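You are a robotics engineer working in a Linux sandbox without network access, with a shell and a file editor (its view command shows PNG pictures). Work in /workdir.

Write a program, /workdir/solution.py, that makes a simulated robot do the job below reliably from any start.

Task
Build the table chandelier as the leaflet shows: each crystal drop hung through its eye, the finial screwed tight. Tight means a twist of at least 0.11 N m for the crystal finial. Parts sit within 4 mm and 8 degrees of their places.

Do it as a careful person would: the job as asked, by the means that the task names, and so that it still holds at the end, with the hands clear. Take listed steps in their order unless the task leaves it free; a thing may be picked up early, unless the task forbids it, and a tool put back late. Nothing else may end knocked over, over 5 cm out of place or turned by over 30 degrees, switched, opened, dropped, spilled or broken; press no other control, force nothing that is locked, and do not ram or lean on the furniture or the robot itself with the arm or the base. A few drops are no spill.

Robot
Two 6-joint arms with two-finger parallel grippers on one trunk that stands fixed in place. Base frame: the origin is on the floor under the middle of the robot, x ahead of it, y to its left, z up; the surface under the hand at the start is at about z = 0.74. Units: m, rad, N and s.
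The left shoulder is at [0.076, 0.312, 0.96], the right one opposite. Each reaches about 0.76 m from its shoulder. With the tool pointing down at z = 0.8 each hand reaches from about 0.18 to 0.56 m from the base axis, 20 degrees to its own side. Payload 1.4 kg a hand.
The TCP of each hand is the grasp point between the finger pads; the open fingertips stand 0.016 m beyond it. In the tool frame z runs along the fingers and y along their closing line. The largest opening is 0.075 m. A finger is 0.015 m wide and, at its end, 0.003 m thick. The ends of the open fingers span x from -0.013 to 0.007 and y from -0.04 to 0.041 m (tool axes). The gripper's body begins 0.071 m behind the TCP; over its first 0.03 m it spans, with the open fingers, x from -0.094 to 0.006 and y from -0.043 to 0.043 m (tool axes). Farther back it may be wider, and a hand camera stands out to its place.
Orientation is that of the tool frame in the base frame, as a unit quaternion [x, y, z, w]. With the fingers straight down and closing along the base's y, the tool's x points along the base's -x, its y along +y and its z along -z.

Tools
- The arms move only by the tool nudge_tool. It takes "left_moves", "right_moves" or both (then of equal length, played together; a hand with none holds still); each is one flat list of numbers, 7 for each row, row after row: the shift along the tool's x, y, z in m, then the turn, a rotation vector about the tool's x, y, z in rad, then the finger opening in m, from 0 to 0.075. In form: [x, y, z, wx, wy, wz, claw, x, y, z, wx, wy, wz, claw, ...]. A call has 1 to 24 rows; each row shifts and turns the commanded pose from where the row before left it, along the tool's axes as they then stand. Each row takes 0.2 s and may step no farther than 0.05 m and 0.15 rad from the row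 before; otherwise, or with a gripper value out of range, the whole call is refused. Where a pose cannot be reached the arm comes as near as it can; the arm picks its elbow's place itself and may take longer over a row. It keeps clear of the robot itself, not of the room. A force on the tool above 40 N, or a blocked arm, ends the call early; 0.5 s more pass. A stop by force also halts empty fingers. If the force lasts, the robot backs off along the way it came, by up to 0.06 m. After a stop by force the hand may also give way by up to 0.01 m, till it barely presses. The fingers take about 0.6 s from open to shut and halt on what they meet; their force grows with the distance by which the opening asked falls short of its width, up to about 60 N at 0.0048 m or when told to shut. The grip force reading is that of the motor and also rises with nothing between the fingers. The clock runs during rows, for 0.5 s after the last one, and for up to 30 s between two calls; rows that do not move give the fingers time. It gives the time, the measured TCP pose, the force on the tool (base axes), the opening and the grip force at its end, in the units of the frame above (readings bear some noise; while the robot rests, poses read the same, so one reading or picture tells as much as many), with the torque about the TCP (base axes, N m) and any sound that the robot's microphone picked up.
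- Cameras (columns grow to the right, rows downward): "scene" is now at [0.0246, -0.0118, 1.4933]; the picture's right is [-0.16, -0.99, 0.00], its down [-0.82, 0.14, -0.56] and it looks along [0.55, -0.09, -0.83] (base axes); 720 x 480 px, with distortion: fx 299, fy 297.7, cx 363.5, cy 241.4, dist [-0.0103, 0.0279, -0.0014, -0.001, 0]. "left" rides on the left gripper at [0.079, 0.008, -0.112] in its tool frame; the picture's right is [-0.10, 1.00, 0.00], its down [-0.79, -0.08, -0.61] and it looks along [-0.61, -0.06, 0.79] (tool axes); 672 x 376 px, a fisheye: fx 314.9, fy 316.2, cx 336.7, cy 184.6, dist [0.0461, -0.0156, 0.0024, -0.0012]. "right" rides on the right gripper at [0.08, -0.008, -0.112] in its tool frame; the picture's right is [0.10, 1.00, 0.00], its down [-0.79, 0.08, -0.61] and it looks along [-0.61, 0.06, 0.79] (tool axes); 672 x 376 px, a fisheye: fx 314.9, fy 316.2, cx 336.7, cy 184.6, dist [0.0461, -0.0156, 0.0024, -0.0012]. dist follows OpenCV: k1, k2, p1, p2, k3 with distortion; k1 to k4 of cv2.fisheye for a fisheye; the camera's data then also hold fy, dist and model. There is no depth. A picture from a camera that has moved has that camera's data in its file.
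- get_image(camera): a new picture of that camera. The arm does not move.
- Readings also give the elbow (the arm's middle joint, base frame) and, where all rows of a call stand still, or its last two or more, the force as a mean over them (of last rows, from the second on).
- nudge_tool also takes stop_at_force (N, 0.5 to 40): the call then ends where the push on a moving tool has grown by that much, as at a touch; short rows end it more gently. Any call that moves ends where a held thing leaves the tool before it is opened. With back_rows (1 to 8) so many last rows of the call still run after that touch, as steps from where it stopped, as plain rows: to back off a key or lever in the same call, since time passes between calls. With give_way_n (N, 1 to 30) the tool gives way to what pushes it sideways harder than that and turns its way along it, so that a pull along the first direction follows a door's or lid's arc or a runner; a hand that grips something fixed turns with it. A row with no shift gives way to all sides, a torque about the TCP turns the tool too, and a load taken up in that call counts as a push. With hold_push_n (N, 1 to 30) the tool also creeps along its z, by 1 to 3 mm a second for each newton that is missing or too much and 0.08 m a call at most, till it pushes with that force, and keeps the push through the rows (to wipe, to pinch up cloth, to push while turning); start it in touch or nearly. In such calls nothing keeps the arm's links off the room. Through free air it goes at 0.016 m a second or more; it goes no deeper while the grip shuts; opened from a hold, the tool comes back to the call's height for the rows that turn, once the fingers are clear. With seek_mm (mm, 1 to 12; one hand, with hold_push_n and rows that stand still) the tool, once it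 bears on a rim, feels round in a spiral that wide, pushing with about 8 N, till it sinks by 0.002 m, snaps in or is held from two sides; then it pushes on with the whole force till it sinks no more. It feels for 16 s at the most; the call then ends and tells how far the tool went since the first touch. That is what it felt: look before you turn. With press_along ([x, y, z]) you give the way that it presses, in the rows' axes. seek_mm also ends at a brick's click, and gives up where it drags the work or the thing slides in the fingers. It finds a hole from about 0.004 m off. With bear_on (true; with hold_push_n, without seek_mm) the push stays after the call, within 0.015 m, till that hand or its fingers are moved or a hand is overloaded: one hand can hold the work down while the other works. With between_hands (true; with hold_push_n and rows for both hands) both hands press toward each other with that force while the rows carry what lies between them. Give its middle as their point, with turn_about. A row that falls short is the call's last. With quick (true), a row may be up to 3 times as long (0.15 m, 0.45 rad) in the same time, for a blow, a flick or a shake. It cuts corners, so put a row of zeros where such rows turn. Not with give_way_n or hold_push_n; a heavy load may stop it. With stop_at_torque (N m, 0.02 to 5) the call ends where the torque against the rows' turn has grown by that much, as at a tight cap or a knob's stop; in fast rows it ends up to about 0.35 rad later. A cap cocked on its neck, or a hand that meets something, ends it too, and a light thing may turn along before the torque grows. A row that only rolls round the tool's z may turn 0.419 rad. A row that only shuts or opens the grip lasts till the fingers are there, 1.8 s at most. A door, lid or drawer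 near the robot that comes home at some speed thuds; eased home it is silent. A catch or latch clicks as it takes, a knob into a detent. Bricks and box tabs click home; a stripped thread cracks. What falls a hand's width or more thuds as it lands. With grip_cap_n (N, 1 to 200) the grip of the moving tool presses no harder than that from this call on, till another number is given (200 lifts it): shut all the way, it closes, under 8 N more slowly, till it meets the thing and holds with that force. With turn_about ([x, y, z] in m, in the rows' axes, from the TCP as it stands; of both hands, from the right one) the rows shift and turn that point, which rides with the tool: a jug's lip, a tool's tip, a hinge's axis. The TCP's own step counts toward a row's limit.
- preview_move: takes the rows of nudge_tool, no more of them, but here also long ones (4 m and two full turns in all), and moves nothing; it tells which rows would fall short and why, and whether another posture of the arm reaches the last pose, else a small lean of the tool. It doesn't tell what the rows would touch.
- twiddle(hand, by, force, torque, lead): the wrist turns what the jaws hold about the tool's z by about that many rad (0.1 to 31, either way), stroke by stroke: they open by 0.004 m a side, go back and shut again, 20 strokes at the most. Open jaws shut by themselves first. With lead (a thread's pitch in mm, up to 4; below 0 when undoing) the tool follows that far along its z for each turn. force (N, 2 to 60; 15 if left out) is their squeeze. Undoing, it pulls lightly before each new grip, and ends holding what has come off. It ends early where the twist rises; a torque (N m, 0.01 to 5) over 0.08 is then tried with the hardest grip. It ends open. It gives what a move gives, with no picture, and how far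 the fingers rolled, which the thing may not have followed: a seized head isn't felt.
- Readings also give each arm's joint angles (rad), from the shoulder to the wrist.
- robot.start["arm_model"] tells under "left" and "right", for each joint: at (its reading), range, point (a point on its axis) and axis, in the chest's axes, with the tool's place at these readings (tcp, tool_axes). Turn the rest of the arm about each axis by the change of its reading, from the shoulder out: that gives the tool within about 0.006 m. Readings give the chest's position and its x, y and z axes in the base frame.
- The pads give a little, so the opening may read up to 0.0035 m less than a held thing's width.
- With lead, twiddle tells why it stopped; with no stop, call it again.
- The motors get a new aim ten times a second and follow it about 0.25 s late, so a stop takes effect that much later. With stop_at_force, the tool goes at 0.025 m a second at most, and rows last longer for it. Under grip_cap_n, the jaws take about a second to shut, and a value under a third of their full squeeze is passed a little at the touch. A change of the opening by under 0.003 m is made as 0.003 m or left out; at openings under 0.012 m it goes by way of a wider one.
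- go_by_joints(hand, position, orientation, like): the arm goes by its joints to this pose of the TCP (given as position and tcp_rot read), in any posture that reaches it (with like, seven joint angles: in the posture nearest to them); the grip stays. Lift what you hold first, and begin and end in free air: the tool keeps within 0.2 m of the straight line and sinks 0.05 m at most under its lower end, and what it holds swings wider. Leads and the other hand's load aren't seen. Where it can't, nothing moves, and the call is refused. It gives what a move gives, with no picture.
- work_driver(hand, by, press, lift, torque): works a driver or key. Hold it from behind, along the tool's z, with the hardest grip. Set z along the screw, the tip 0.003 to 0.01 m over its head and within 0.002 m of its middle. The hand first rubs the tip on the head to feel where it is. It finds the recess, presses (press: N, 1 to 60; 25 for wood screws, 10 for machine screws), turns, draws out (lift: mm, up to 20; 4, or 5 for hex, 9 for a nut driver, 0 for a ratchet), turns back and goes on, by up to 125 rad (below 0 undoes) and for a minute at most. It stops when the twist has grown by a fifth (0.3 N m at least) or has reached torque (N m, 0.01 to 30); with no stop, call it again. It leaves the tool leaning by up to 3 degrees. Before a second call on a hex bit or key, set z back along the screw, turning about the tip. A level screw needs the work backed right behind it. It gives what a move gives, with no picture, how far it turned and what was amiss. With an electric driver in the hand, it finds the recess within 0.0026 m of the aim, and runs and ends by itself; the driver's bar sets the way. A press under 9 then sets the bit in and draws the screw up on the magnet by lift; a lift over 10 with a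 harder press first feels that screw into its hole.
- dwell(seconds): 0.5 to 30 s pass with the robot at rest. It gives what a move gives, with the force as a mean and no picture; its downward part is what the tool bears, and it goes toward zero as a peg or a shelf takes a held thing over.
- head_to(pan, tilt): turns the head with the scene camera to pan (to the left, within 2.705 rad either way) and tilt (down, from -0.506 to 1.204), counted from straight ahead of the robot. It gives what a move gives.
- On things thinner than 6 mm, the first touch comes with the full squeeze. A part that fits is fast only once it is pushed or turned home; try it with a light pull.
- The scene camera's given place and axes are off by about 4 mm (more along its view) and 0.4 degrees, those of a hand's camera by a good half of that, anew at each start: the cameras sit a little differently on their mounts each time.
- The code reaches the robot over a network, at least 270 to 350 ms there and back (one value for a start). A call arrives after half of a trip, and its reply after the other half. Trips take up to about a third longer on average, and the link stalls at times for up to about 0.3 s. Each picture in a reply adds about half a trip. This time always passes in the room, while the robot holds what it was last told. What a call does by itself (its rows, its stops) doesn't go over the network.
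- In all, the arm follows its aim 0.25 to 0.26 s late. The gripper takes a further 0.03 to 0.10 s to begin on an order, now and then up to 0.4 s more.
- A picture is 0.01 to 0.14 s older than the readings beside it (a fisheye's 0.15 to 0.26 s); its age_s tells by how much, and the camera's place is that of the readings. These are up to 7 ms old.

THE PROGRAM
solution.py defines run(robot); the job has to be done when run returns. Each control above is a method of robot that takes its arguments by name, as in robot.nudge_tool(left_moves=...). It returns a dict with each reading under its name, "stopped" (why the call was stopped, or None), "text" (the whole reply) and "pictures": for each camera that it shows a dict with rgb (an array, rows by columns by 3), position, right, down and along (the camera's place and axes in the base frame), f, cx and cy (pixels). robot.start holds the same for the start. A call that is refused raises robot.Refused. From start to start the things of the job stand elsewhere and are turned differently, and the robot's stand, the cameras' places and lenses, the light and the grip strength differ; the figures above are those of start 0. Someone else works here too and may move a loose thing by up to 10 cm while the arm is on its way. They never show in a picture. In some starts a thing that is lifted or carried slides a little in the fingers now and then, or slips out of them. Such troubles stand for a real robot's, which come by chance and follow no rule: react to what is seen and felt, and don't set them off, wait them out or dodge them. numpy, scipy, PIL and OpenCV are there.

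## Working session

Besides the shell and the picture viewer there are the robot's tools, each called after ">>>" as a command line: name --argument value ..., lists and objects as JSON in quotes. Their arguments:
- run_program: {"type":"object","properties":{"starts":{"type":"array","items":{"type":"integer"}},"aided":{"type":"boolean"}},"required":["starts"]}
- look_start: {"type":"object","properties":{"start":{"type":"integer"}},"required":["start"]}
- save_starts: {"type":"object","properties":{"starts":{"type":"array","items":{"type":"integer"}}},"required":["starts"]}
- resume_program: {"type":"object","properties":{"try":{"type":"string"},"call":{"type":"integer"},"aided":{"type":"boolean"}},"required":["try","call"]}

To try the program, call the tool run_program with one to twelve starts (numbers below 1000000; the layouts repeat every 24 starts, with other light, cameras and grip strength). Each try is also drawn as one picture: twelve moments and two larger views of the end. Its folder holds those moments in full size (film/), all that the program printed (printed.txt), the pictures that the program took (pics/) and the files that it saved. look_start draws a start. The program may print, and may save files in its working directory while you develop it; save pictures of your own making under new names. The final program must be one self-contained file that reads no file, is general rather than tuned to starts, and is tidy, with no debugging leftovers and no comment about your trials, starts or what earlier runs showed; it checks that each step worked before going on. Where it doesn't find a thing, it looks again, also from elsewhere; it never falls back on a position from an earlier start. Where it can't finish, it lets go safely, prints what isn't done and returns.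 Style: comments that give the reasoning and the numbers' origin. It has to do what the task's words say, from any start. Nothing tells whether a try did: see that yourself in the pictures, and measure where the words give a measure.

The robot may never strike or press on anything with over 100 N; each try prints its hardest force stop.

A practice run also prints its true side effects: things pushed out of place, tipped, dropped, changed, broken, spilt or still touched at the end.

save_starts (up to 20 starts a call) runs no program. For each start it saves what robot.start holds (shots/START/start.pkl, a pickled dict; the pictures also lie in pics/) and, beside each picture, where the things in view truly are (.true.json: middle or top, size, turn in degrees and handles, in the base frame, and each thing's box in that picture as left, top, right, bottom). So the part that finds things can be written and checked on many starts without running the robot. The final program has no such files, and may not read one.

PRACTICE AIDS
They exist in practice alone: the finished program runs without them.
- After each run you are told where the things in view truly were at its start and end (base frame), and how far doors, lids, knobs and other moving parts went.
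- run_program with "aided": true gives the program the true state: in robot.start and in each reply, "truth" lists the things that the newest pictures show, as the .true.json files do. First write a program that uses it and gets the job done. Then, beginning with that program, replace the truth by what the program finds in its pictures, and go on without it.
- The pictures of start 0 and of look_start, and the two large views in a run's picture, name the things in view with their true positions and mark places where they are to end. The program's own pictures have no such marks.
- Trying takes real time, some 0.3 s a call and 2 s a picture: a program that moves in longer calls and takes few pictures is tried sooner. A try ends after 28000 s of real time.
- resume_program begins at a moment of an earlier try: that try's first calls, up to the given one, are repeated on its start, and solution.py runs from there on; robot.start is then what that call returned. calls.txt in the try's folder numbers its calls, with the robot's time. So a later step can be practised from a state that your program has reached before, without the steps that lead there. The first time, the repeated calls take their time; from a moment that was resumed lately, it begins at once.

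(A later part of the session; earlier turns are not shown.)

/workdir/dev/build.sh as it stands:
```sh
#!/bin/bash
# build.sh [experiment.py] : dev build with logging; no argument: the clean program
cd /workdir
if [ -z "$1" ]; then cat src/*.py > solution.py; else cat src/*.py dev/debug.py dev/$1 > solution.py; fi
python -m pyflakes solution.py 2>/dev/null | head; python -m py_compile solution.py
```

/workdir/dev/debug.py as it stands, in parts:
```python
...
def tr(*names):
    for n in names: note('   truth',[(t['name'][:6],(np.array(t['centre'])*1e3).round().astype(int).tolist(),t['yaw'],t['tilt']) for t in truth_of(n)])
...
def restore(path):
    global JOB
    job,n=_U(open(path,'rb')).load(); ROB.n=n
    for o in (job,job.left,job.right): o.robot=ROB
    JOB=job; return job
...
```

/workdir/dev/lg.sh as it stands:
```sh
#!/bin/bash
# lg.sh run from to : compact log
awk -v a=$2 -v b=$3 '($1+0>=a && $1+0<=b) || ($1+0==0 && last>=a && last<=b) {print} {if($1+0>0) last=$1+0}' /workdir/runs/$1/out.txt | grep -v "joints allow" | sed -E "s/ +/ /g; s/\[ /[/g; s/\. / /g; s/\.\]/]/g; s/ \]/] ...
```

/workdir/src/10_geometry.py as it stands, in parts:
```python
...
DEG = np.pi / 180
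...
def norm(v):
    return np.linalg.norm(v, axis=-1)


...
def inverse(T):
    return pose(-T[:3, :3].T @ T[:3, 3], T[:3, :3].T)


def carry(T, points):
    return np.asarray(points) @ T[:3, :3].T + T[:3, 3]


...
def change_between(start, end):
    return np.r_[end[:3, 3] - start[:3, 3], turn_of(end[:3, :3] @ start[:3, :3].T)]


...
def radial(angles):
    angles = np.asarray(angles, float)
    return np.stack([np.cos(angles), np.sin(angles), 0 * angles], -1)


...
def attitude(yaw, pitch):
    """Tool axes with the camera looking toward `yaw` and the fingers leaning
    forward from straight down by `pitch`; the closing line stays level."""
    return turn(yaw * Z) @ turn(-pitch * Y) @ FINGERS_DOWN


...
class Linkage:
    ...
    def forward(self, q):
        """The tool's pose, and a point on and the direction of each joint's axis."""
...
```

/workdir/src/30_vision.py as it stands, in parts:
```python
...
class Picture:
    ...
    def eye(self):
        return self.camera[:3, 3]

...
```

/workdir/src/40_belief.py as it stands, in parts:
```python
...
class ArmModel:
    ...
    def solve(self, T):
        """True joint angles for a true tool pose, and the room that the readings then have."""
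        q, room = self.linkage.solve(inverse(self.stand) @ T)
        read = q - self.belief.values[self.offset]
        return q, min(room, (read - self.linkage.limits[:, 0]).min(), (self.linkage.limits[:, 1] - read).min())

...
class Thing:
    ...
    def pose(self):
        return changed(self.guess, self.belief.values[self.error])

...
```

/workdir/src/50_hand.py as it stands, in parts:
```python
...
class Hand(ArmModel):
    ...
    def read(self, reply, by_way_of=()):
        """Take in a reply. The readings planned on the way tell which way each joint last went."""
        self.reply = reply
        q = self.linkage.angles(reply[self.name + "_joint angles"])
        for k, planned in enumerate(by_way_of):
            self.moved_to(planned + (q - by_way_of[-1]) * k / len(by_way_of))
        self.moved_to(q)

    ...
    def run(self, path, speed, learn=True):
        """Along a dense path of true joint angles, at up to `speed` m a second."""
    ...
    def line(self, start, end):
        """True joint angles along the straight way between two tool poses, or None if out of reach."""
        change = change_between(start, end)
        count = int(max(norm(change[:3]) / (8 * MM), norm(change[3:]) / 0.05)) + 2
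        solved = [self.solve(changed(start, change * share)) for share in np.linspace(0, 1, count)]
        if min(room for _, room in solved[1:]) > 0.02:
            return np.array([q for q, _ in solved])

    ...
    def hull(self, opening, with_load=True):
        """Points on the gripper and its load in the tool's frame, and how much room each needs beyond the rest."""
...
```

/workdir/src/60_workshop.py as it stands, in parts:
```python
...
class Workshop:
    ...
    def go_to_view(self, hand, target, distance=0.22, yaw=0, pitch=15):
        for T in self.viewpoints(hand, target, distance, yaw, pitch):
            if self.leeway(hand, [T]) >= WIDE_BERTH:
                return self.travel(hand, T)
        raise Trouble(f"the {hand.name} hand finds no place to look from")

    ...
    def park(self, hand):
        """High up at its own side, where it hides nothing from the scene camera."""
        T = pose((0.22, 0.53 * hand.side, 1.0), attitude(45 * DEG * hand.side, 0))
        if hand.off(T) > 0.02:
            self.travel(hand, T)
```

>>> run_program --starts '[8,19,0,4,6,20]' --aided true

```text
start 8: the program ran to its end; ended at 511 s after 233 calls; force stops 0; side effects: cd long3 is still touched; picture: runs/015_start8/film.png
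truly, at the start (base frame, m): chandelier foot middle [0.468, 0.005, 0.835], turned -15.0 degrees; large star middle [0.503, -0.228, 0.759], turned -26.0 degrees; crystal spacer middle [0.447, -0.343, 0.775], turned -71.0 degrees; small star middle [0.374, -0.254, 0.759], turned -26.0 degrees; clear crystal drop middle [0.589, 0.294, 0.804], turned -114.0 degrees; clear crystal drop middle [0.571, 0.253, 0.804], turned -114.0 degrees; clear crystal drop middle [0.553, 0.213, 0.804], turned -114.0 degrees; clear crystal drop middle [0.535, 0.173, 0.804], turned -114.0 degrees; pink crystal drop middle [0.521, 0.324, 0.796], turned -114.0 degrees; pink crystal drop middle [0.503, 0.284, 0.796], turned -114.0 degrees; pink crystal drop middle [0.485, 0.244, 0.796], turned -114.0 degrees; pink crystal drop middle [0.467, 0.204, 0.796], turned -114.0 degrees; purple crystal drop middle [0.452, 0.355, 0.788], turned -114.0 degrees; purple crystal drop middle [0.434, 0.315, 0.788], turned -114.0 degrees; purple crystal drop middle [0.416, 0.275, 0.788], turned -114.0 degrees; purple crystal drop middle [0.398, 0.235, 0.788], turned -114.0 degrees
truly, at the end (base frame, m): chandelier foot middle [0.315, -0.044, 0.835], turned -35.0 degrees; large star middle [0.316, -0.044, 0.845], turned -35.0 degrees; crystal spacer middle [0.447, -0.343, 0.775], turned -71.0 degrees; small star middle [0.374, -0.254, 0.759], turned -26.0 degrees; clear crystal drop middle [0.587, 0.294, 0.804], turned -114.0 degrees; clear crystal drop middle [0.569, 0.254, 0.804], turned -114.0 degrees; clear crystal drop middle [0.551, 0.214, 0.804], turned -114.0 degrees; clear crystal drop middle [0.369, 0.009, 0.879], turned -147.0 degrees; pink crystal drop middle [0.367, -0.035, 0.821],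 turned -104.0 degrees; pink crystal drop middle [0.262, -0.054, 0.828], turned 177.0 degrees; pink crystal drop middle [0.324, -0.099, 0.827], turned 179.0 degrees; pink crystal drop middle [0.305, 0.007, 0.823], turned -168.0 degrees; purple crystal drop middle [0.432, 0.316, 0.788], turned -114.0 degrees; purple crystal drop middle [0.414, 0.276, 0.788], turned -114.0 degrees; purple crystal drop middle [0.396, 0.236, 0.788], turned -114.0 degrees; crystal finial middle [0.388, -0.364, 0.769], turned -71.0 degrees
END Trouble('the clear drop does not go down') calls 233 pics 73 t 510.5 cpu 44

start 19: the program ran to its end; ended at 187 s after 83 calls; force stops 0; side effects: cd large is still touched; picture: runs/015_start19/film.png
truly, at the start (base frame, m): chandelier foot middle [0.534, -0.054, 0.835], turned -105.0 degrees; large star middle [0.593, -0.278, 0.759], turned -38.0 degrees; crystal spacer middle [0.514, -0.378, 0.775], turned -83.0 degrees; small star middle [0.462, -0.275, 0.759], turned -38.0 degrees; clear crystal drop middle [0.557, 0.27, 0.804], turned -83.0 degrees; clear crystal drop middle [0.562, 0.226, 0.804], turned -83.0 degrees; clear crystal drop middle [0.567, 0.182, 0.804], turned -83.0 degrees; clear crystal drop middle [0.572, 0.138, 0.804], turned -83.0 degrees; pink crystal drop middle [0.482, 0.261, 0.796], turned -83.0 degrees; pink crystal drop middle [0.487, 0.217, 0.796], turned -83.0 degrees; pink crystal drop middle [0.492, 0.173, 0.796], turned -83.0 degrees; pink crystal drop middle [0.498, 0.13, 0.796], turned -83.0 degrees; purple crystal drop middle [0.408, 0.252, 0.788], turned -83.0 degrees; purple crystal drop middle [0.413, 0.208, 0.788], turned -83.0 degrees; purple crystal drop middle [0.418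, 0.164, 0.788], turned -83.0 degrees; purple crystal drop middle [0.423, 0.121, 0.788], turned -83.0 degrees
truly, at the end (base frame, m): chandelier foot middle [0.467, -0.076, 0.835], turned -117.0 degrees; large star middle [0.413, -0.05, 0.965], turned -26.0 degrees; crystal spacer middle [0.514, -0.378, 0.775], turned -83.0 degrees; small star middle [0.462, -0.275, 0.759], turned -38.0 degrees; clear crystal drop middle [0.557, 0.27, 0.804], turned -83.0 degrees; clear crystal drop middle [0.562, 0.226, 0.804], turned -83.0 degrees; clear crystal drop middle [0.567, 0.182, 0.804], turned -83.0 degrees; clear crystal drop middle [0.572, 0.138, 0.804], turned -83.0 degrees; pink crystal drop middle [0.482, 0.261, 0.796], turned -83.0 degrees; pink crystal drop middle [0.487, 0.217, 0.796], turned -83.0 degrees; pink crystal drop middle [0.492, 0.173, 0.796], turned -83.0 degrees; pink crystal drop middle [0.498, 0.13, 0.796], turned -83.0 degrees; purple crystal drop middle [0.408, 0.252, 0.788], turned -83.0 degrees; purple crystal drop middle [0.413, 0.208, 0.788], turned -83.0 degrees; purple crystal drop middle [0.418, 0.164, 0.788], turned -83.0 degrees; purple crystal drop middle [0.423, 0.121, 0.788], turned -83.0 degrees
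END Lost('the foot is not where it was believed to be') calls 83 pics 29 t 186.7 cpu 26

start 0: the program ran to its end; ended at 88 s after 37 calls; force stops 0; side effects: none; picture: runs/015_start0/film.png
truly, at the start (base frame, m): chandelier foot middle [0.541, -0.086, 0.835], turned -37.0 degrees; large star middle [0.5, -0.308, 0.759], turned -45.0 degrees; crystal spacer middle [0.41, -0.398, 0.775], turned -90.0 degrees; small star middle [0.37, -0.29, 0.759], turned -45.0 degrees; clear crystal drop middle [0.568, 0.218, 0.804], turned -100.0 degrees; clear crystal drop middle [0.56, 0.175, 0.804], turned -100.0 degrees; clear crystal drop middle [0.553, 0.131, 0.804], turned -100.0 degrees; clear crystal drop middle [0.545, 0.088, 0.804], turned -100.0 degrees; pink crystal drop middle [0.494, 0.231, 0.796], turned -100.0 degrees; pink crystal drop middle [0.486, 0.188, 0.796], turned -100.0 degrees; pink crystal drop middle [0.479, 0.144, 0.796], turned -100.0 degrees; pink crystal drop middle [0.471, 0.101, 0.796], turned -100.0 degrees; purple crystal drop middle [0.42, 0.244, 0.788], turned -100.0 degrees; purple crystal drop middle [0.413, 0.2, 0.788], turned -100.0 degrees; purple crystal drop middle [0.405, 0.157, 0.788], turned -100.0 degrees; purple crystal drop middle [0.397, 0.114, 0.788], turned -100.0 degrees
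truly, at the end (base frame, m): chandelier foot middle [0.541, -0.086, 0.835], turned -37.0 degrees; large star middle [0.5, -0.308, 0.759], turned -45.0 degrees; crystal spacer middle [0.41, -0.398, 0.775], turned -90.0 degrees; small star middle [0.37, -0.29, 0.759], turned -45.0 degrees; clear crystal drop middle [0.568, 0.218, 0.804], turned -100.0 degrees; clear crystal drop middle [0.56, 0.175, 0.804], turned -100.0 degrees; clear crystal drop middle [0.553, 0.131, 0.804], turned -100.0 degrees; clear crystal drop middle [0.545, 0.088, 0.804], turned -100.0 degrees; pink crystal drop middle [0.494, 0.231, 0.796], turned -100.0 degrees; pink crystal drop middle [0.486, 0.188, 0.796], turned -100.0 degrees; pink crystal drop middle [0.479, 0.144, 0.796], turned -100.0 degrees; pink crystal drop middle [0.471, 0.101, 0.796], turned -100.0 degrees; purple crystal drop middle [0.42, 0.244, 0.788], turned -100.0 degrees; purple crystal drop middle [0.413, 0.2, 0.788], turned -100.0 degrees; purple crystal drop middle [0.405, 0.157, 0.788], turned -100.0 degrees; purple crystal drop middle [0.397, 0.114, 0.788], turned -100.0 degrees
END Lost('the foot is not where it was believed to be') calls 37 pics 17 t 87.4 cpu 20

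start 4: the program ran to its end; ended at 308 s after 135 calls; force stops 0; side effects: cd pink3 is still touched; picture: runs/015_start4/film.png
truly, at the start (base frame, m): chandelier foot middle [0.593, 0.012, 0.835], turned -127.0 degrees; large star middle [0.616, -0.249, 0.759], turned -41.0 degrees; crystal spacer middle [0.533, -0.346, 0.775], turned -86.0 degrees; small star middle [0.485, -0.241, 0.759], turned -41.0 degrees; clear crystal drop middle [0.613, 0.345, 0.804], turned -79.0 degrees; clear crystal drop middle [0.621, 0.302, 0.804], turned -79.0 degrees; clear crystal drop middle [0.63, 0.258, 0.804], turned -79.0 degrees; clear crystal drop middle [0.638, 0.215, 0.804], turned -79.0 degrees; pink crystal drop middle [0.54, 0.331, 0.796], turned -79.0 degrees; pink crystal drop middle [0.548, 0.288, 0.796], turned -79.0 degrees; pink crystal drop middle [0.556, 0.245, 0.796], turned -79.0 degrees; pink crystal drop middle [0.564, 0.201, 0.796], turned -79.0 degrees; purple crystal drop middle [0.466, 0.317, 0.788], turned -79.0 degrees; purple crystal drop middle [0.474, 0.274, 0.788], turned -79.0 degrees; purple crystal drop middle [0.482, 0.231, 0.788], turned -79.0 degrees; purple crystal drop middle [0.49, 0.188, 0.788], turned -79.0 degrees
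truly, at the end (base frame, m): chandelier foot middle [0.414, -0.061, 0.835], turned -117.0 degrees; large star middle [0.414, -0.062, 0.845], turned -27.0 degrees; crystal spacer middle [0.533, -0.346, 0.775], turned -86.0 degrees; small star middle [0.485, -0.241, 0.759], turned -41.0 degrees; pink crystal drop middle [0.402, -0.014, 0.873], turned -131.0 degrees; purple crystal drop middle [0.473, 0.274, 0.788], turned -80.0 degrees; purple crystal drop middle [0.481, 0.231, 0.788], turned -80.0 degrees; purple crystal drop middle [0.489, 0.188, 0.788], turned -80.0 degrees; crystal finial middle [0.446, -0.44, 0.753], turned 179.0 degrees; drop stand middle [0.551, 0.266, 0.784], turned -80.0 degrees; star stand middle [0.562, -0.275, 0.749], turned -86.0 degrees
END Trouble('the pink drop does not go down') calls 135 pics 47 t 307.5 cpu 35

start 6: the program ran to its end; ended at 161 s after 66 calls; force stops 0; side effects: none; picture: runs/015_start6/film.png
truly, at the start (base frame, m): chandelier foot middle [0.572, 0.004, 0.835], turned -15.0 degrees; large star middle [0.571, -0.248, 0.759], turned -40.0 degrees; crystal spacer middle [0.489, -0.346, 0.775], turned -85.0 degrees; small star middle [0.44, -0.241, 0.759], turned -40.0 degrees; clear crystal drop middle [0.565, 0.287, 0.804], turned -101.0 degrees; clear crystal drop middle [0.557, 0.244, 0.804], turned -101.0 degrees; clear crystal drop middle [0.548, 0.201, 0.804], turned -101.0 degrees; clear crystal drop middle [0.54, 0.157, 0.804], turned -101.0 degrees; pink crystal drop middle [0.492, 0.301, 0.796], turned -101.0 degrees; pink crystal drop middle [0.483, 0.258, 0.796], turned -101.0 degrees; pink crystal drop middle [0.475, 0.215, 0.796], turned -101.0 degrees; pink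 crystal drop middle [0.466, 0.172, 0.796], turned -101.0 degrees; purple crystal drop middle [0.418, 0.316, 0.788], turned -101.0 degrees; purple crystal drop middle [0.41, 0.272, 0.788], turned -101.0 degrees; purple crystal drop middle [0.401, 0.229, 0.788], turned -101.0 degrees; purple crystal drop middle [0.393, 0.186, 0.788], turned -101.0 degrees
truly, at the end (base frame, m): chandelier foot middle [0.396, -0.041, 0.835], turned -29.0 degrees; large star middle [0.571, -0.248, 0.759], turned -40.0 degrees; crystal spacer middle [0.489, -0.346, 0.775], turned -85.0 degrees; small star middle [0.44, -0.241, 0.759], turned -40.0 degrees; clear crystal drop middle [0.565, 0.287, 0.804], turned -101.0 degrees; clear crystal drop middle [0.557, 0.244, 0.804], turned -101.0 degrees; clear crystal drop middle [0.548, 0.201, 0.804], turned -101.0 degrees; clear crystal drop middle [0.54, 0.157, 0.804], turned -101.0 degrees; pink crystal drop middle [0.492, 0.301, 0.796], turned -101.0 degrees; pink crystal drop middle [0.483, 0.258, 0.796], turned -101.0 degrees; pink crystal drop middle [0.475, 0.215, 0.796], turned -101.0 degrees; pink crystal drop middle [0.466, 0.172, 0.796], turned -101.0 degrees; purple crystal drop middle [0.418, 0.316, 0.788], turned -101.0 degrees; purple crystal drop middle [0.41, 0.272, 0.788], turned -101.0 degrees; purple crystal drop middle [0.401, 0.229, 0.788], turned -101.0 degrees; purple crystal drop middle [0.393, 0.186, 0.788], turned -101.0 degrees
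END Trouble('the right arm was stopped: stopped in row 14 (right hand): the held thing left the tool; the commanded pose is now the measured one') calls 66 pics 24 t 160.8 cpu 26

start 20: the program ran to its end; ended at 102 s after 39 calls; force stops 0; side effects: none; picture: runs/015_start20/film.png
truly, at the start (base frame, m): chandelier foot middle [0.542, 0.068, 0.835], turned -26.0 degrees; large star middle [0.5, -0.158, 0.759], turned -45.0 degrees; crystal spacer middle [0.41, -0.248, 0.775], turned -90.0 degrees; small star middle [0.37, -0.14, 0.759], turned -45.0 degrees; clear crystal drop middle [0.544, 0.389, 0.804], turned -117.0 degrees; clear crystal drop middle [0.524, 0.35, 0.804], turned -117.0 degrees; clear crystal drop middle [0.504, 0.311, 0.804], turned -117.0 degrees; clear crystal drop middle [0.484, 0.271, 0.804], turned -117.0 degrees; pink crystal drop middle [0.477, 0.423, 0.796], turned -117.0 degrees; pink crystal drop middle [0.457, 0.384, 0.796], turned -117.0 degrees; pink crystal drop middle [0.438, 0.344, 0.796], turned -117.0 degrees; pink crystal drop middle [0.418, 0.305, 0.796], turned -117.0 degrees; purple crystal drop middle [0.41, 0.457, 0.788], turned -117.0 degrees; purple crystal drop middle [0.391, 0.418, 0.788], turned -117.0 degrees; purple crystal drop middle [0.371, 0.378, 0.788], turned -117.0 degrees; purple crystal drop middle [0.351, 0.339, 0.788], turned -117.0 degrees
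truly, at the end (base frame, m): chandelier foot middle [0.542, 0.068, 0.835], turned -26.0 degrees; large star middle [0.5, -0.158, 0.759], turned -45.0 degrees; crystal spacer middle [0.41, -0.248, 0.775], turned -90.0 degrees; small star middle [0.37, -0.14, 0.759], turned -45.0 degrees; clear crystal drop middle [0.544, 0.389, 0.804], turned -117.0 degrees; clear crystal drop middle [0.524, 0.35, 0.804], turned -117.0 degrees; clear crystal drop middle [0.504, 0.311, 0.804], turned -117.0 degrees; clear crystal drop middle [0.484, 0.271, 0.804], turned -117.0 degrees; pink crystal drop middle [0.477, 0.423, 0.796], turned -117.0 degrees; pink crystal drop middle [0.457, 0.384, 0.796], turned -117.0 degrees; pink crystal drop middle [0.438, 0.344, 0.796], turned -117.0 degrees; pink crystal drop middle [0.418, 0.305, 0.796], turned -117.0 degrees; purple crystal drop middle [0.41, 0.457, 0.788], turned -117.0 degrees; purple crystal drop middle [0.391, 0.418, 0.788], turned -117.0 degrees; purple crystal drop middle [0.371, 0.378, 0.788], turned -117.0 degrees; purple crystal drop middle [0.351, 0.339, 0.788], turned -117.0 degrees
END Trouble('the right arm was stopped: stopped in row 2 (right hand): the arm was blocked; the commanded pose is now the measured one') calls 39 pics 16 t 102.1 cpu 23
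```

```bash
cd /workdir && export W=190; echo 0; dev/lg.sh 015_start0 31 40 | grep -v "^ File\|^ *[\^~]"|head -22; echo 20; dev/lg.sh 015_start20 30 40 | head -20; echo 6; dev/lg.sh 015_start6 52 70 | head -24
```

```text
0
 31 74.8 see 031_right large star 0.94 120/243 sd [1.1 1.1 1.1] d [-0.4 0 -0.4] [0 0.1 0]
 31 74.8 see 031_right small star 0.00 0/250 sd [0.6 0.5 0.5] d [0 0 0] [0 0 0]
 31 74.8 see 031_right mat 0.86 145/317 sd [0.6 0.5 0.5] d [-0.1 0.1 -0.5] [0 0.1 0.1]
 32 79.1 ! nudge_tool None right hand out of reach, approached as far as the arm can: row 13 (row 13: the arm would meet the robot's body; short by 0.003 m and 0.017 rad)
 32 79.1 mv r 9 at [298 -404 813] [-25 45] err [12.7 -3.6 6.1] [0.4 -0.6 -1] w 0.00
 33 79.1 see 033_right large star 0.77 81/105 sd [1.2 1.1 1.4] d [-1.7 0.5 -2.4] [0.1 0.3 -0]
 33 79.1 see 033_right small star 0.74 105/142 sd [0.6 0.5 0.5] d [-0.3 0.3 -0.2] [0 0 -0]
 33 79.1 see 033_right mat 0.83 146/244 sd [0.6 0.5 0.5] d [0 -0.3 0.4] [0.1 0.1 -0.1]
 34 81.4 ! nudge_tool None right hand out of reach, approached as far as the arm can: row 3 (row 3: the arm would meet the robot's body; short by 0.004 m and 0.07 rad)
 34 81.4 mv r 7 at [290 -442 813] [20 45] err [28.3 34 7.1] [-0.3 1.6 -35.9] w 0.00
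 35 81.4 see 035_right large star 0.68 62/104 sd [1 1.1 1.2] d [0.7 -1.3 0.5] [-0.1 -0.1 -0.1]
 35 81.4 see 035_right small star 0.48 65/135 sd [0.6 0.5 0.4] d [0.1 -0.2 0.1] [0 0 0]
 35 81.4 see 035_right mat 0.92 216/240 sd [0.6 0.5 0.5] d [0.2 -0.3 0.1] [-0.1 0 -0]
 35 81.4 truth []
 36 87.4 mv r 15 at [511 -117 912] [54 45] err [177.4 -156.4 -26.7] [-2.6 4.4 -35] w 0.00
 37 87.4 see 037_right foot 1.00 5/112 sd [1.7 1.2 1.4] d [-0.2 0.2 0.2] [0 0 0]
 37 87.4 see 037_right foot 1.00 4/111 sd [3.5 3.2 1.4] d [-0.2 0.7 0.2] [0 0 0]
Traceback (most recent call last):
20
 31 85.1 mv r 14 at [349 -318 809] [-63 15] err [2 0.8 -0.2] [0.4 -0.1 -0] w 0.00
 32 85.1 see 032_right large star 0.79 92/232 sd [1.3 1.1 1.3] d [-0.3 0.4 0.2] [0 -0.1 0.1]
 32 85.1 see 032_right small star 0.00 0/229 sd [0.7 0.4 0.5] d [0 0 0] [0 0 0]
 32 85.1 see 032_right mat 1.00 129/308 sd [0.6 0.5 0.5] d [0.1 0.3 -0] [0 0 0]
 33 90.8 mv r 10 at [321 -311 804] [-3 45] err [0.1 -1.7 -0.7] [0.1 -0.2 -0.8] w 0.00
 34 90.8 see 034_right large star 0.70 48/82 sd [1.3 1 1.6] d [0.7 -0.3 0.8] [0 -0.1 -0]
 34 90.8 see 034_right small star 0.75 58/77 sd [0.7 0.5 0.5] d [0.4 0.2 0.5] [0 -0.1 0]
 34 90.8 see 034_right mat 0.98 171/190 sd [0.6 0.5 0.5] d [0.9 0.1 0.8] [-0.1 -0.1 0]
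 35 93.1 ! nudge_tool None right hand out of reach, approached as far as the arm can: row 2 (row 2: the arm would meet the robot's body; short by 0.007 m and 0.105 rad)
 35 93.1 mv r 7 at [323 -329 804] [42 45] err [-5.1 16.8 -2.9] [-0.2 0.7 -43.9] w 0.00
 36 93.1 see 036_right large star 0.74 46/79 sd [1.2 1 1.3] d [-0.7 -0.8 -1.5] [0 0.2 -0.1]
 36 93.1 see 036_right small star 0.63 49/78 sd [0.7 0.5 0.5] d [0.5 -0.1 0.4] [0 -0.1 -0]
 36 93.1 see 036_right mat 0.97 175/185 sd [0.6 0.5 0.5] d [0.9 -0.4 0.7] [0 0 -0.1]
 36 93.1 truth []
 37 99.1 ! nudge_tool None right hand out of reach, approached as far as the arm can: row 20 (row 20: the arm is stretched; short by 0.018 m and 0.052 rad)
 38 101.0 ! nudge_tool stopped in row 2 (right hand): the arm was blocked; the commanded pose is now the measured one stops so far: 1 | stopped in row 2 (right hand): the arm was blocked; th
 39 102.1 ! go_by_joints None stops so far: 1
Traceback (most recent call last):
 File "solution.py", line 1613, in run
 try: experiment(ROB)
6
 52 129.9 mv r 8 at [565 5 887] [73 50] err [0.3 0 3.8] [0.3 -0.2 0.1] w 0.00
 53 129.9 see 053_right foot 0.83 125/229 sd [0.9 0.9 1] d [-1.4 0.5 -0.1] [0 0.2 0.5]
 54 132.4 mv r 2 at [565 5 887] [73 50] err [-0.2 -1.3 -1.4] [-0.3 0.3 -0.3] w 0.00
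 55 134.3 mv r 2 at [564 5 887] [74 50] err [-0.1 0.1 0] [0 0 0] w 0.00
 56 136.0 claw r (0, 50) -> 0.0099 49.5
 57 139.7 mv r 9 at [565 5 895] [72 50] err [0 0.7 -4.5] [0.6 0.1 0.7] w 5.70
 58 141.6 mv r 2 at [564 5 895] [73 50] err [-0.9 0.1 -4.3] [-0.1 0.3 0.3] w 5.61
 59 143.5 mv r 2 at [565 5 895] [73 50] err [-2.3 0.1 -3.8] [-0.3 0.7 0.2] w 5.74
 60 145.4 mv r 2 at [564 5 895] [73 50] err [-1.6 -0.8 -3.9] [-0.1 0.6 0.1] w 5.74
 61 147.3 mv r 2 at [565 5 895] [73 50] err [-1.7 -0.8 -3.9] [-0.3 0.6 0] w 5.81
 62 149.2 mv r 2 at [565 5 895] [73 50] err [-1.4 -1.3 -3.9] [-0.3 0.6 -0] w 5.87
 63 151.1 mv r 2 at [565 5 895] [73 50] err [-1.5 -1.1 -3.8] [-0.4 0.6 -0.1] w 5.96
 64 155.6 mv r 15 at [462 -19 893] [66 50] err [1.7 0 -2.6] [-0.1 0 0.1] w 5.96
 65 159.7 ! nudge_tool stopped in row 14 (right hand): the held thing left the tool; the commanded pose is now the measured one stopped in row 14 (right hand): the held thing left the tool; 
Traceback (most recent call last):
 File "solution.py", line 1613, in run
 try: experiment(ROB)
 ~~~~~~~~~~^^^^^
 File "solution.py", line 1636, in experiment
 j.move_foot(j.right,j.places_for_foot()[0]); note(j.foot.place*1e3,yaw_of(j.foot.pose)/DEG); tr('foot')
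 ~~~~~~~~~~~^^^^^^^^^^^^^^^^^^^^^^^^^^^^^^^^
 File "solution.py", line 1539, in move_foot
 hand.slide(shifted(goal @ grip, lift))
 ~~~~~~~~~~^^^^^^^^^^^^^^^^^^^^^^^^^^^^
```

```bash
cd /workdir && export W=190; echo 4; dev/lg.sh 015_start4 116 136 | head -34; echo 8; dev/lg.sh 015_start8 214 240 | head -34
```

```text
4
 116 267.2 see 116_left foot 0.72 70/106 sd [1.4 1.4 1.3] d [-0.9 -1.3 1.1] [-0.2 0.2 -0]
 116 267.2 see 116_left large star 0.79 161/213 sd [0.6 0.7 0.7] d [-0.2 -0.7 0.7] [-0.1 0 -0.1]
 117 271.3 mv l 5 at [388 -38 928] [-45 15] err [0.5 -0.2 2.2] [0.1 -0.1 0.2] w 0.00
 118 271.3 see 118_left foot 0.90 73/88 sd [1.2 1.3 1.1] d [0.4 -1.1 0.7] [-0.2 0 0.1]
 118 271.3 see 118_left large star 0.85 182/228 sd [0.6 0.6 0.6] d [0.1 0 0] [0 0 -0]
 118 271.3 == checkpoint c
 118 271.3 plan pink drop [-10 20]
 119 273.3 claw l (0.0294,) -> 0.0292 0.1
 120 278.2 mv l 15 at [559 209 868] [-10 20] err [1.9 1.3 2.1] [0.1 -0.4 0.2] w 0.00
 121 278.2 see 121_left rack 0.70 371/842 sd [1.1 1.1 1.1] d [0.3 0.7 -0.7] [-0.1 0 0.2]
 121 278.2 see 121_left pink drop 0.88 28/32 sd [0.7 0.8 0.6] d [0.1 0.2 0.1] [0 0 0]
 122 280.8 mv l 2 at [559 209 868] [-10 20] err [-1.6 0 -0.9] [0 0.3 -0.1] w 0.00
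 123 283.4 mv l 6 at [559 209 833] [-10 20] err [-0.3 -0.4 -0.4] [0 -0.1 -0.1] w 0.00
 124 283.4 see 124_left pink drop 0.87 33/38 sd [0.7 0.8 0.8] d [-0.9 -0.2 -1.2] [0 0.2 -0]
 125 286.3 claw l (0, 12) -> 0.0166 12.0
 126 289.8 mv l 10 at [559 209 899] [-10 20] err [-0.4 -0.2 -0.1] [0.1 0.2 0] w 0.15
 127 289.8 see 127_left see_load 0.76 16/38 sd [1 0.5 1] d [-0.2 0.1 -0.6] [0 0.1 0]
 128 294.5 mv l 12 at [492 88 940] [-36 20] err [0.1 0.2 -0.5] [-0.2 0.3 0.3] w 0.15
 129 298.0 mv l 10 at [396 -1 936] [-62 20] err [0.7 -0.2 0.2] [-0.1 -0.1 0.1] w 0.15
 130 298.0 see 130_left foot 0.79 37/70 sd [1.2 1.2 1.2] d [1.3 0.7 -0.6] [0 0 0.1]
 130 298.0 see 130_left large star 0.85 158/193 sd [0.5 0.6 0.7] d [0 -0.2 0.3] [-0.1 0 0]
 130 298.0 see 130_left see_load 0.90 19/38 sd [0.6 0.9 1] d [0.2 0.1 0.4] [0 0 -0]
 131 300.6 mv l 2 at [396 -2 920] [-62 19] err [-0.4 0.5 -1.6] [0.1 0.1 0] w 0.15
 132 300.6 see 132_left foot 0.94 66/108 sd [0.7 0.7 0.8] d [0.9 -0.3 0.5] [-0.1 -0.1 0.1]
 132 300.6 see 132_left large star 0.88 165/203 sd [0.5 0.5 0.6] d [0.1 0 0.4] [-0.1 0 0]
 132 300.6 see 132_left see_load 0.90 19/38 sd [0.6 0.9 1] d [-0.3 0 0.1] [0 0 -0]
 133 303.1 mv l 2 at [396 -2 916] [-62 19] err [0 -1.3 1.1] [-0.2 -0.2 -0] w 0.15
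 134 305.0 mv l 2 at [396 -3 915] [-61 19] err [-0.1 0.2 1.7] [-0.1 -0.1 -0.2] w 0.15
 135 307.5 mv l 5 at [396 -1 895] [-62 20] err [2.2 -2.7 11.8] [-1 -1 0] w 0.15
Traceback (most recent call last):
 File "solution.py", line 1613, in run
 try: experiment(ROB)
 ~~~~~~~~~~^^^^^
 File "solution.py", line 1645, in experiment
8
 214 471.6 claw l (0.0294,) -> 0.0289 0.1
 215 474.5 mv l 7 at [368 -37 905] [13 20] err [-0.5 -0.2 0.3] [0.1 0.1 -0] w 0.00
 216 474.5 see 216_left large star 0.91 83/181 sd [0.9 0.9 0.8] d [-0.4 -0.6 0.4] [-0.2 -0.2 -2]
 216 474.5 see 216_left foot 0.72 55/132 sd [0.7 0.7 0.5] d [0 -0.5 0] [0 0 -0]
 216 474.5 see 216_left pink drop 0.00 0/3 sd [0.7 0.7 0.6] d [0 0 0] [0 0 0]
 216 474.5 see 216_left pink drop 0.00 0/0 sd [3.1 3.1 0.7] d [0.2 -6.4 0.1] [0 0 -0]
 217 479.0 mv l 8 at [274 -41 965] [-2 30] err [-1.3 -0.7 0] [-0.2 0.1 -0.1] w 0.00
 218 479.0 see 218_left large star 0.96 110/150 sd [0.9 1 0.9] d [-0.4 -1.4 0.1] [-0.1 0.2 -0]
 218 479.0 see 218_left foot 0.84 41/84 sd [0.6 0.7 0.5] d [-0.2 -0.2 -0.2] [0 0 -0]
 218 479.0 see 218_left pink drop 1.00 14/14 sd [3.1 3.1 0.7] d [-0.8 0.8 -0] [0 0 0]
 218 479.0 truth [('large ', [316, -44, 844], -35.0, 0)]
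 218 479.0 == checkpoint pink3
 218 479.0 truth [('pink c', [368, -34, 824], -104.0, 0), ('pink c', [263, -54, 824], 177.0, 0), ('pink c', [326, -98, 824], 179.0, 0), ('pink c', [306, 8, 824], -168.0, 0)]
 218 479.0 plan clear drop [-15 20]
 219 480.8 claw l (0.0294,) -> 0.0289 0.0
 220 485.6 mv l 14 at [536 171 884] [-15 20] err [-0.3 -1.6 1.3] [0.1 -0.3 -0] w 0.00
 221 485.6 see 221_left rack 0.71 301/799 sd [1.1 1 0.9] d [-1.2 0.9 -0.7] [0 0.2 0.2]
 221 485.6 see 221_left clear drop 0.94 32/34 sd [0.7 0.8 0.6] d [-0.3 0 -0] [0 0 -0]
 222 488.1 mv l 2 at [535 171 884] [-15 20] err [0.7 -0.7 2] [-0.1 -0.3 -0.1] w 0.00
 223 490.8 mv l 6 at [535 171 849] [-15 20] err [-1.4 0.3 -0.8] [0 0.2 0.1] w 0.00
 224 490.8 see 224_left clear drop 0.97 38/39 sd [0.7 0.7 0.8] d [-0.7 -0.1 -0.6] [0 0.1 -0]
 225 493.6 claw l (0, 12) -> 0.0167 12.7
 226 497.5 mv l 12 at [534 171 931] [-15 20] err [-0.7 -0.1 -0.1] [0.1 0.1 -0] w 0.15
 227 497.5 see 227_left see_load 1.00 21/39 sd [1 0.5 1] d [-0.5 0 0.1] [0 0.1 0]
 228 503.0 mv l 16 at [359 19 951] [-43 20] err [0.7 -0.7 0.1] [0 0.4 0.2] w 0.15
 229 503.0 see 229_left foot 0.80 37/51 sd [1.1 1 0.9] d [0.8 -0.1 0.6] [0 -0.1 0.1]
 229 503.0 see 229_left large star 0.86 107/153 sd [0.6 0.6 0.6] d [-0.2 0.1 -0.4] [0 0 -0]
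 229 503.0 see 229_left see_load 1.00 23/39 sd [0.8 0.8 1] d [-1.1 1.1 -1.3] [0.1 0 0]
 230 505.5 mv l 2 at [361 17 936] [-43 19] err [-0.2 0 -1.1] [0 0.1 0.3] w 0.15
 231 505.5 see 231_left foot 0.76 45/64 sd [0.7 0.7 0.6] d [0.7 0 0.4] [0 0 0]
 231 505.5 see 231_left large star 0.84 108/159 sd [0.5 0.5 0.5] d [0 0 -0.3] [0 0 0]
 231 505.5 see 231_left see_load 0.75 18/39 sd [0.8 0.8 1] d [-1.6 1.4 -2.8] [-0.1 0 -0]
 232 508.1 mv l 2 at [362 16 935] [-44 20] err [0 -0.1 0.6] [0 0 0] w 0.15
 233 510.5 mv l 5 at [362 16 915] [-43 20] err [9.2 -8.2 8.2] [-2.1 -2.1 -0.1] w 0.15
```

```bash
cd /workdir && python dev/v.py 015_start4 127 130 132 s=2.6 c=3 b=230,170,450,376 && cp view/a.png view/b.png && python dev/v.py 015_start8 227 229 231 s=2.6 c=3 b=230,170,450,376 && python -c "
import cv2,numpy as np
cv2.imwrite('view/a.png',np.vstack([cv2.imread('view/b.png'),cv2.imread('view/a.png')]))"
```

```text
(no output)
```

View /workdir/view/a.png

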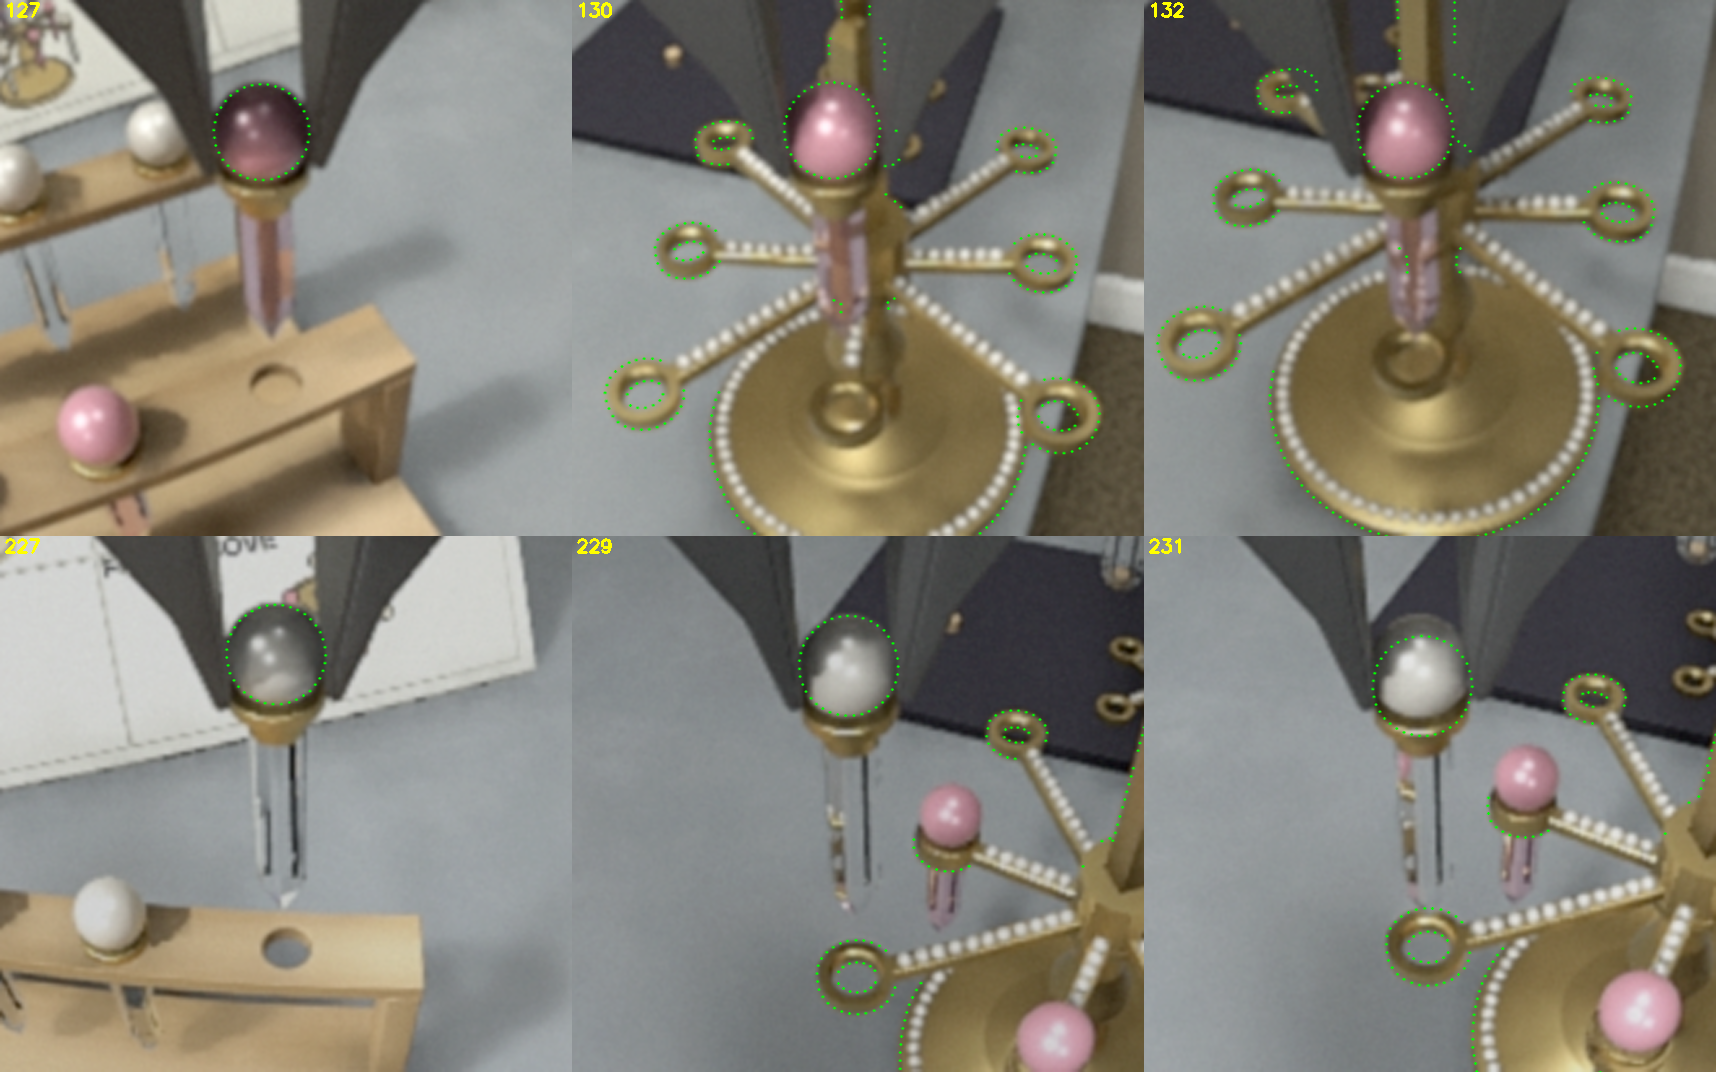

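```bash
cd /workdir && cat > dev/x6.py <<'E'
def experiment(robot):
    j=restore('/workdir/runs/015_start4/ck_c.pkl'); robot.n=135
    print([t for t in robot.start.get('truth',[]) if 'pink' in t['name'] or 'large' in t['name']])
    r=robot.get_image(camera='left'); tr('pink','large')
    h=j.right
    h.read(robot.start); 
    j.go_to_view(h,np.array([0.398,-0.004,0.84]),0.17,-30,45); robot.get_image(camera='right'); tr('pink')
    j.park(h)
    # self-collision map by preview
    def prev(T):
        d=change_between(np.eye(4),inverse(h.command)@T)
        r=robot.r.preview_move(right_moves=[*d.tolist(),0.075]); return r['text']
    h.run(h.line(h.tool,pose((0.36,-0.45,0.93),attitude(-25*DEG,20*DEG))),0.25)
    for az,yaw,pitch,z in ((-25,0,45,0.81),(-25,0,30,0.81),(-25,0,0,0.78),(-25,45,45,0.81),(-25,0,45,0.9),(-25,0,60,0.85),(30,0,45,0.81),(30,0,15,0.8),(30,-45,45,0.85),(45,0,45,0.9),(45,0,15,0.9),(60,0,15,0.9)):
        out=[]
        for r in (0.32,0.30,0.28,0.26,0.24,0.22,0.20,0.18,0.15):
            T=pose(h.linkage.base*[1,1,0]+r*radial(az*DEG)+z*Z,attitude((az+yaw)*DEG,pitch*DEG))
            t=prev(T); q,room=h.linkage.solve(T)
            if 'body' in t or 'short' in t:
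                _,pts,_=h.linkage.forward(q); hull=carry(T,h.hull(0.075)[0])
                out=(r,'room %.2f'%room,'hull %.3f'%norm((hull-h.linkage.base)[:,:2]).min(),'joints',(norm((pts[3:5]-h.linkage.base)[:,:2])*1e3).round(),(pts[3:5,2]*1e3).round(),q.round(2).tolist(),t[-130:]); break
        print(az,yaw,pitch,z,*out)
E
dev/build.sh x6.py; grep -n "" runs/015_start4/calls.txt | sed -n '134,137p' | cut -c1-120
```

```text
134:134 305.0 s nudge_tool
135:135 307.5 s nudge_tool
```

>>> resume_program --try "015_start4" --call 135 --aided true

```text
start 4: the program ran to its end; ended at 308 s after 1 calls; force stops 0; side effects: cd pink3 is still touched; picture: runs/016_start4/film.png
truly, at the start (base frame, m): chandelier foot middle [0.593, 0.012, 0.835], turned -127.0 degrees; large star middle [0.616, -0.249, 0.759], turned -41.0 degrees; crystal spacer middle [0.533, -0.346, 0.775], turned -86.0 degrees; small star middle [0.485, -0.241, 0.759], turned -41.0 degrees; clear crystal drop middle [0.613, 0.345, 0.804], turned -79.0 degrees; clear crystal drop middle [0.621, 0.302, 0.804], turned -79.0 degrees; clear crystal drop middle [0.63, 0.258, 0.804], turned -79.0 degrees; clear crystal drop middle [0.638, 0.215, 0.804], turned -79.0 degrees; pink crystal drop middle [0.54, 0.331, 0.796], turned -79.0 degrees; pink crystal drop middle [0.548, 0.288, 0.796], turned -79.0 degrees; pink crystal drop middle [0.556, 0.245, 0.796], turned -79.0 degrees; pink crystal drop middle [0.564, 0.201, 0.796], turned -79.0 degrees; purple crystal drop middle [0.466, 0.317, 0.788], turned -79.0 degrees; purple crystal drop middle [0.474, 0.274, 0.788], turned -79.0 degrees; purple crystal drop middle [0.482, 0.231, 0.788], turned -79.0 degrees; purple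 crystal drop middle [0.49, 0.188, 0.788], turned -79.0 degrees
truly, at the end (base frame, m): chandelier foot middle [0.414, -0.061, 0.835], turned -117.0 degrees; large star middle [0.414, -0.062, 0.845], turned -27.0 degrees; crystal spacer middle [0.533, -0.346, 0.775], turned -86.0 degrees; small star middle [0.485, -0.241, 0.759], turned -41.0 degrees; pink crystal drop middle [0.402, -0.014, 0.873], turned -131.0 degrees; purple crystal drop middle [0.473, 0.274, 0.788], turned -80.0 degrees; purple crystal drop middle [0.481, 0.231, 0.788], turned -80.0 degrees; purple crystal drop middle [0.489, 0.188, 0.788], turned -80.0 degrees; crystal finial middle [0.446, -0.44, 0.753], turned 179.0 degrees; drop stand middle [0.551, 0.266, 0.784], turned -80.0 degrees; star stand middle [0.562, -0.275, 0.749], turned -86.0 degrees
END Trouble('the right hand finds no free way') calls 136 pics 1 t 307.5 cpu 4
```

```bash
cd /workdir && head -5 runs/016_start4/out.txt | cut -c1-600; ls runs/016_start4/pics; python - <<'E'
import cv2,glob,numpy as np
f=sorted(glob.glob('/workdir/runs/016_start4/pics/*left.png'))[-1]
im=cv2.imread(f)[::-1,::-1]; im=(255*(im/255)**0.7).astype(np.uint8)
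cv2.imwrite('/workdir/view/a.png',cv2.resize(im[190:350,260:410],None,fx=5,fy=5,interpolation=cv2.INTER_CUBIC))
E
```

```text
[{'name': 'large star', 'centre': [0.414, -0.062, 0.845], 'size': [0.172, 0.172, 0.018], 'yaw': -27.0, 'tilt': 4, 'foot_top_z': [0.827, 0.863]}, {'name': 'pink crystal drop', 'centre': [0.539, 0.331, 0.796], 'size': [0.018, 0.018, 0.072], 'yaw': -80.0, 'tilt': 0, 'foot_top_z': [0.76, 0.831]}, {'name': 'pink crystal drop', 'centre': [0.547, 0.288, 0.796], 'size': [0.018, 0.018, 0.072], 'yaw': -80.0, 'tilt': 0, 'foot_top_z': [0.76, 0.831]}, {'name': 'pink crystal drop', 'centre': [0.555, 0.245, 0.796], 'size': [0.018, 0.018, 0.072], 'yaw': -80.0, 'tilt': 0, 'foot_top_z': [0.76, 0.831]}, {'name':
 136  307.5    truth [('pink c', [539, 331, 796], -80.0, 0), ('pink c', [547, 288, 796], -80.0, 0), ('pink c', [555, 245, 796], -80.0, 0), ('pink c', [402, -14, 873], -131.0, 2)]
 136  307.5    truth [('large ', [414, -62, 845], -27.0, 4)]
Traceback (most recent call last):
  File "solution.py", line 1613, in run
169_left.json
169_left.png
```

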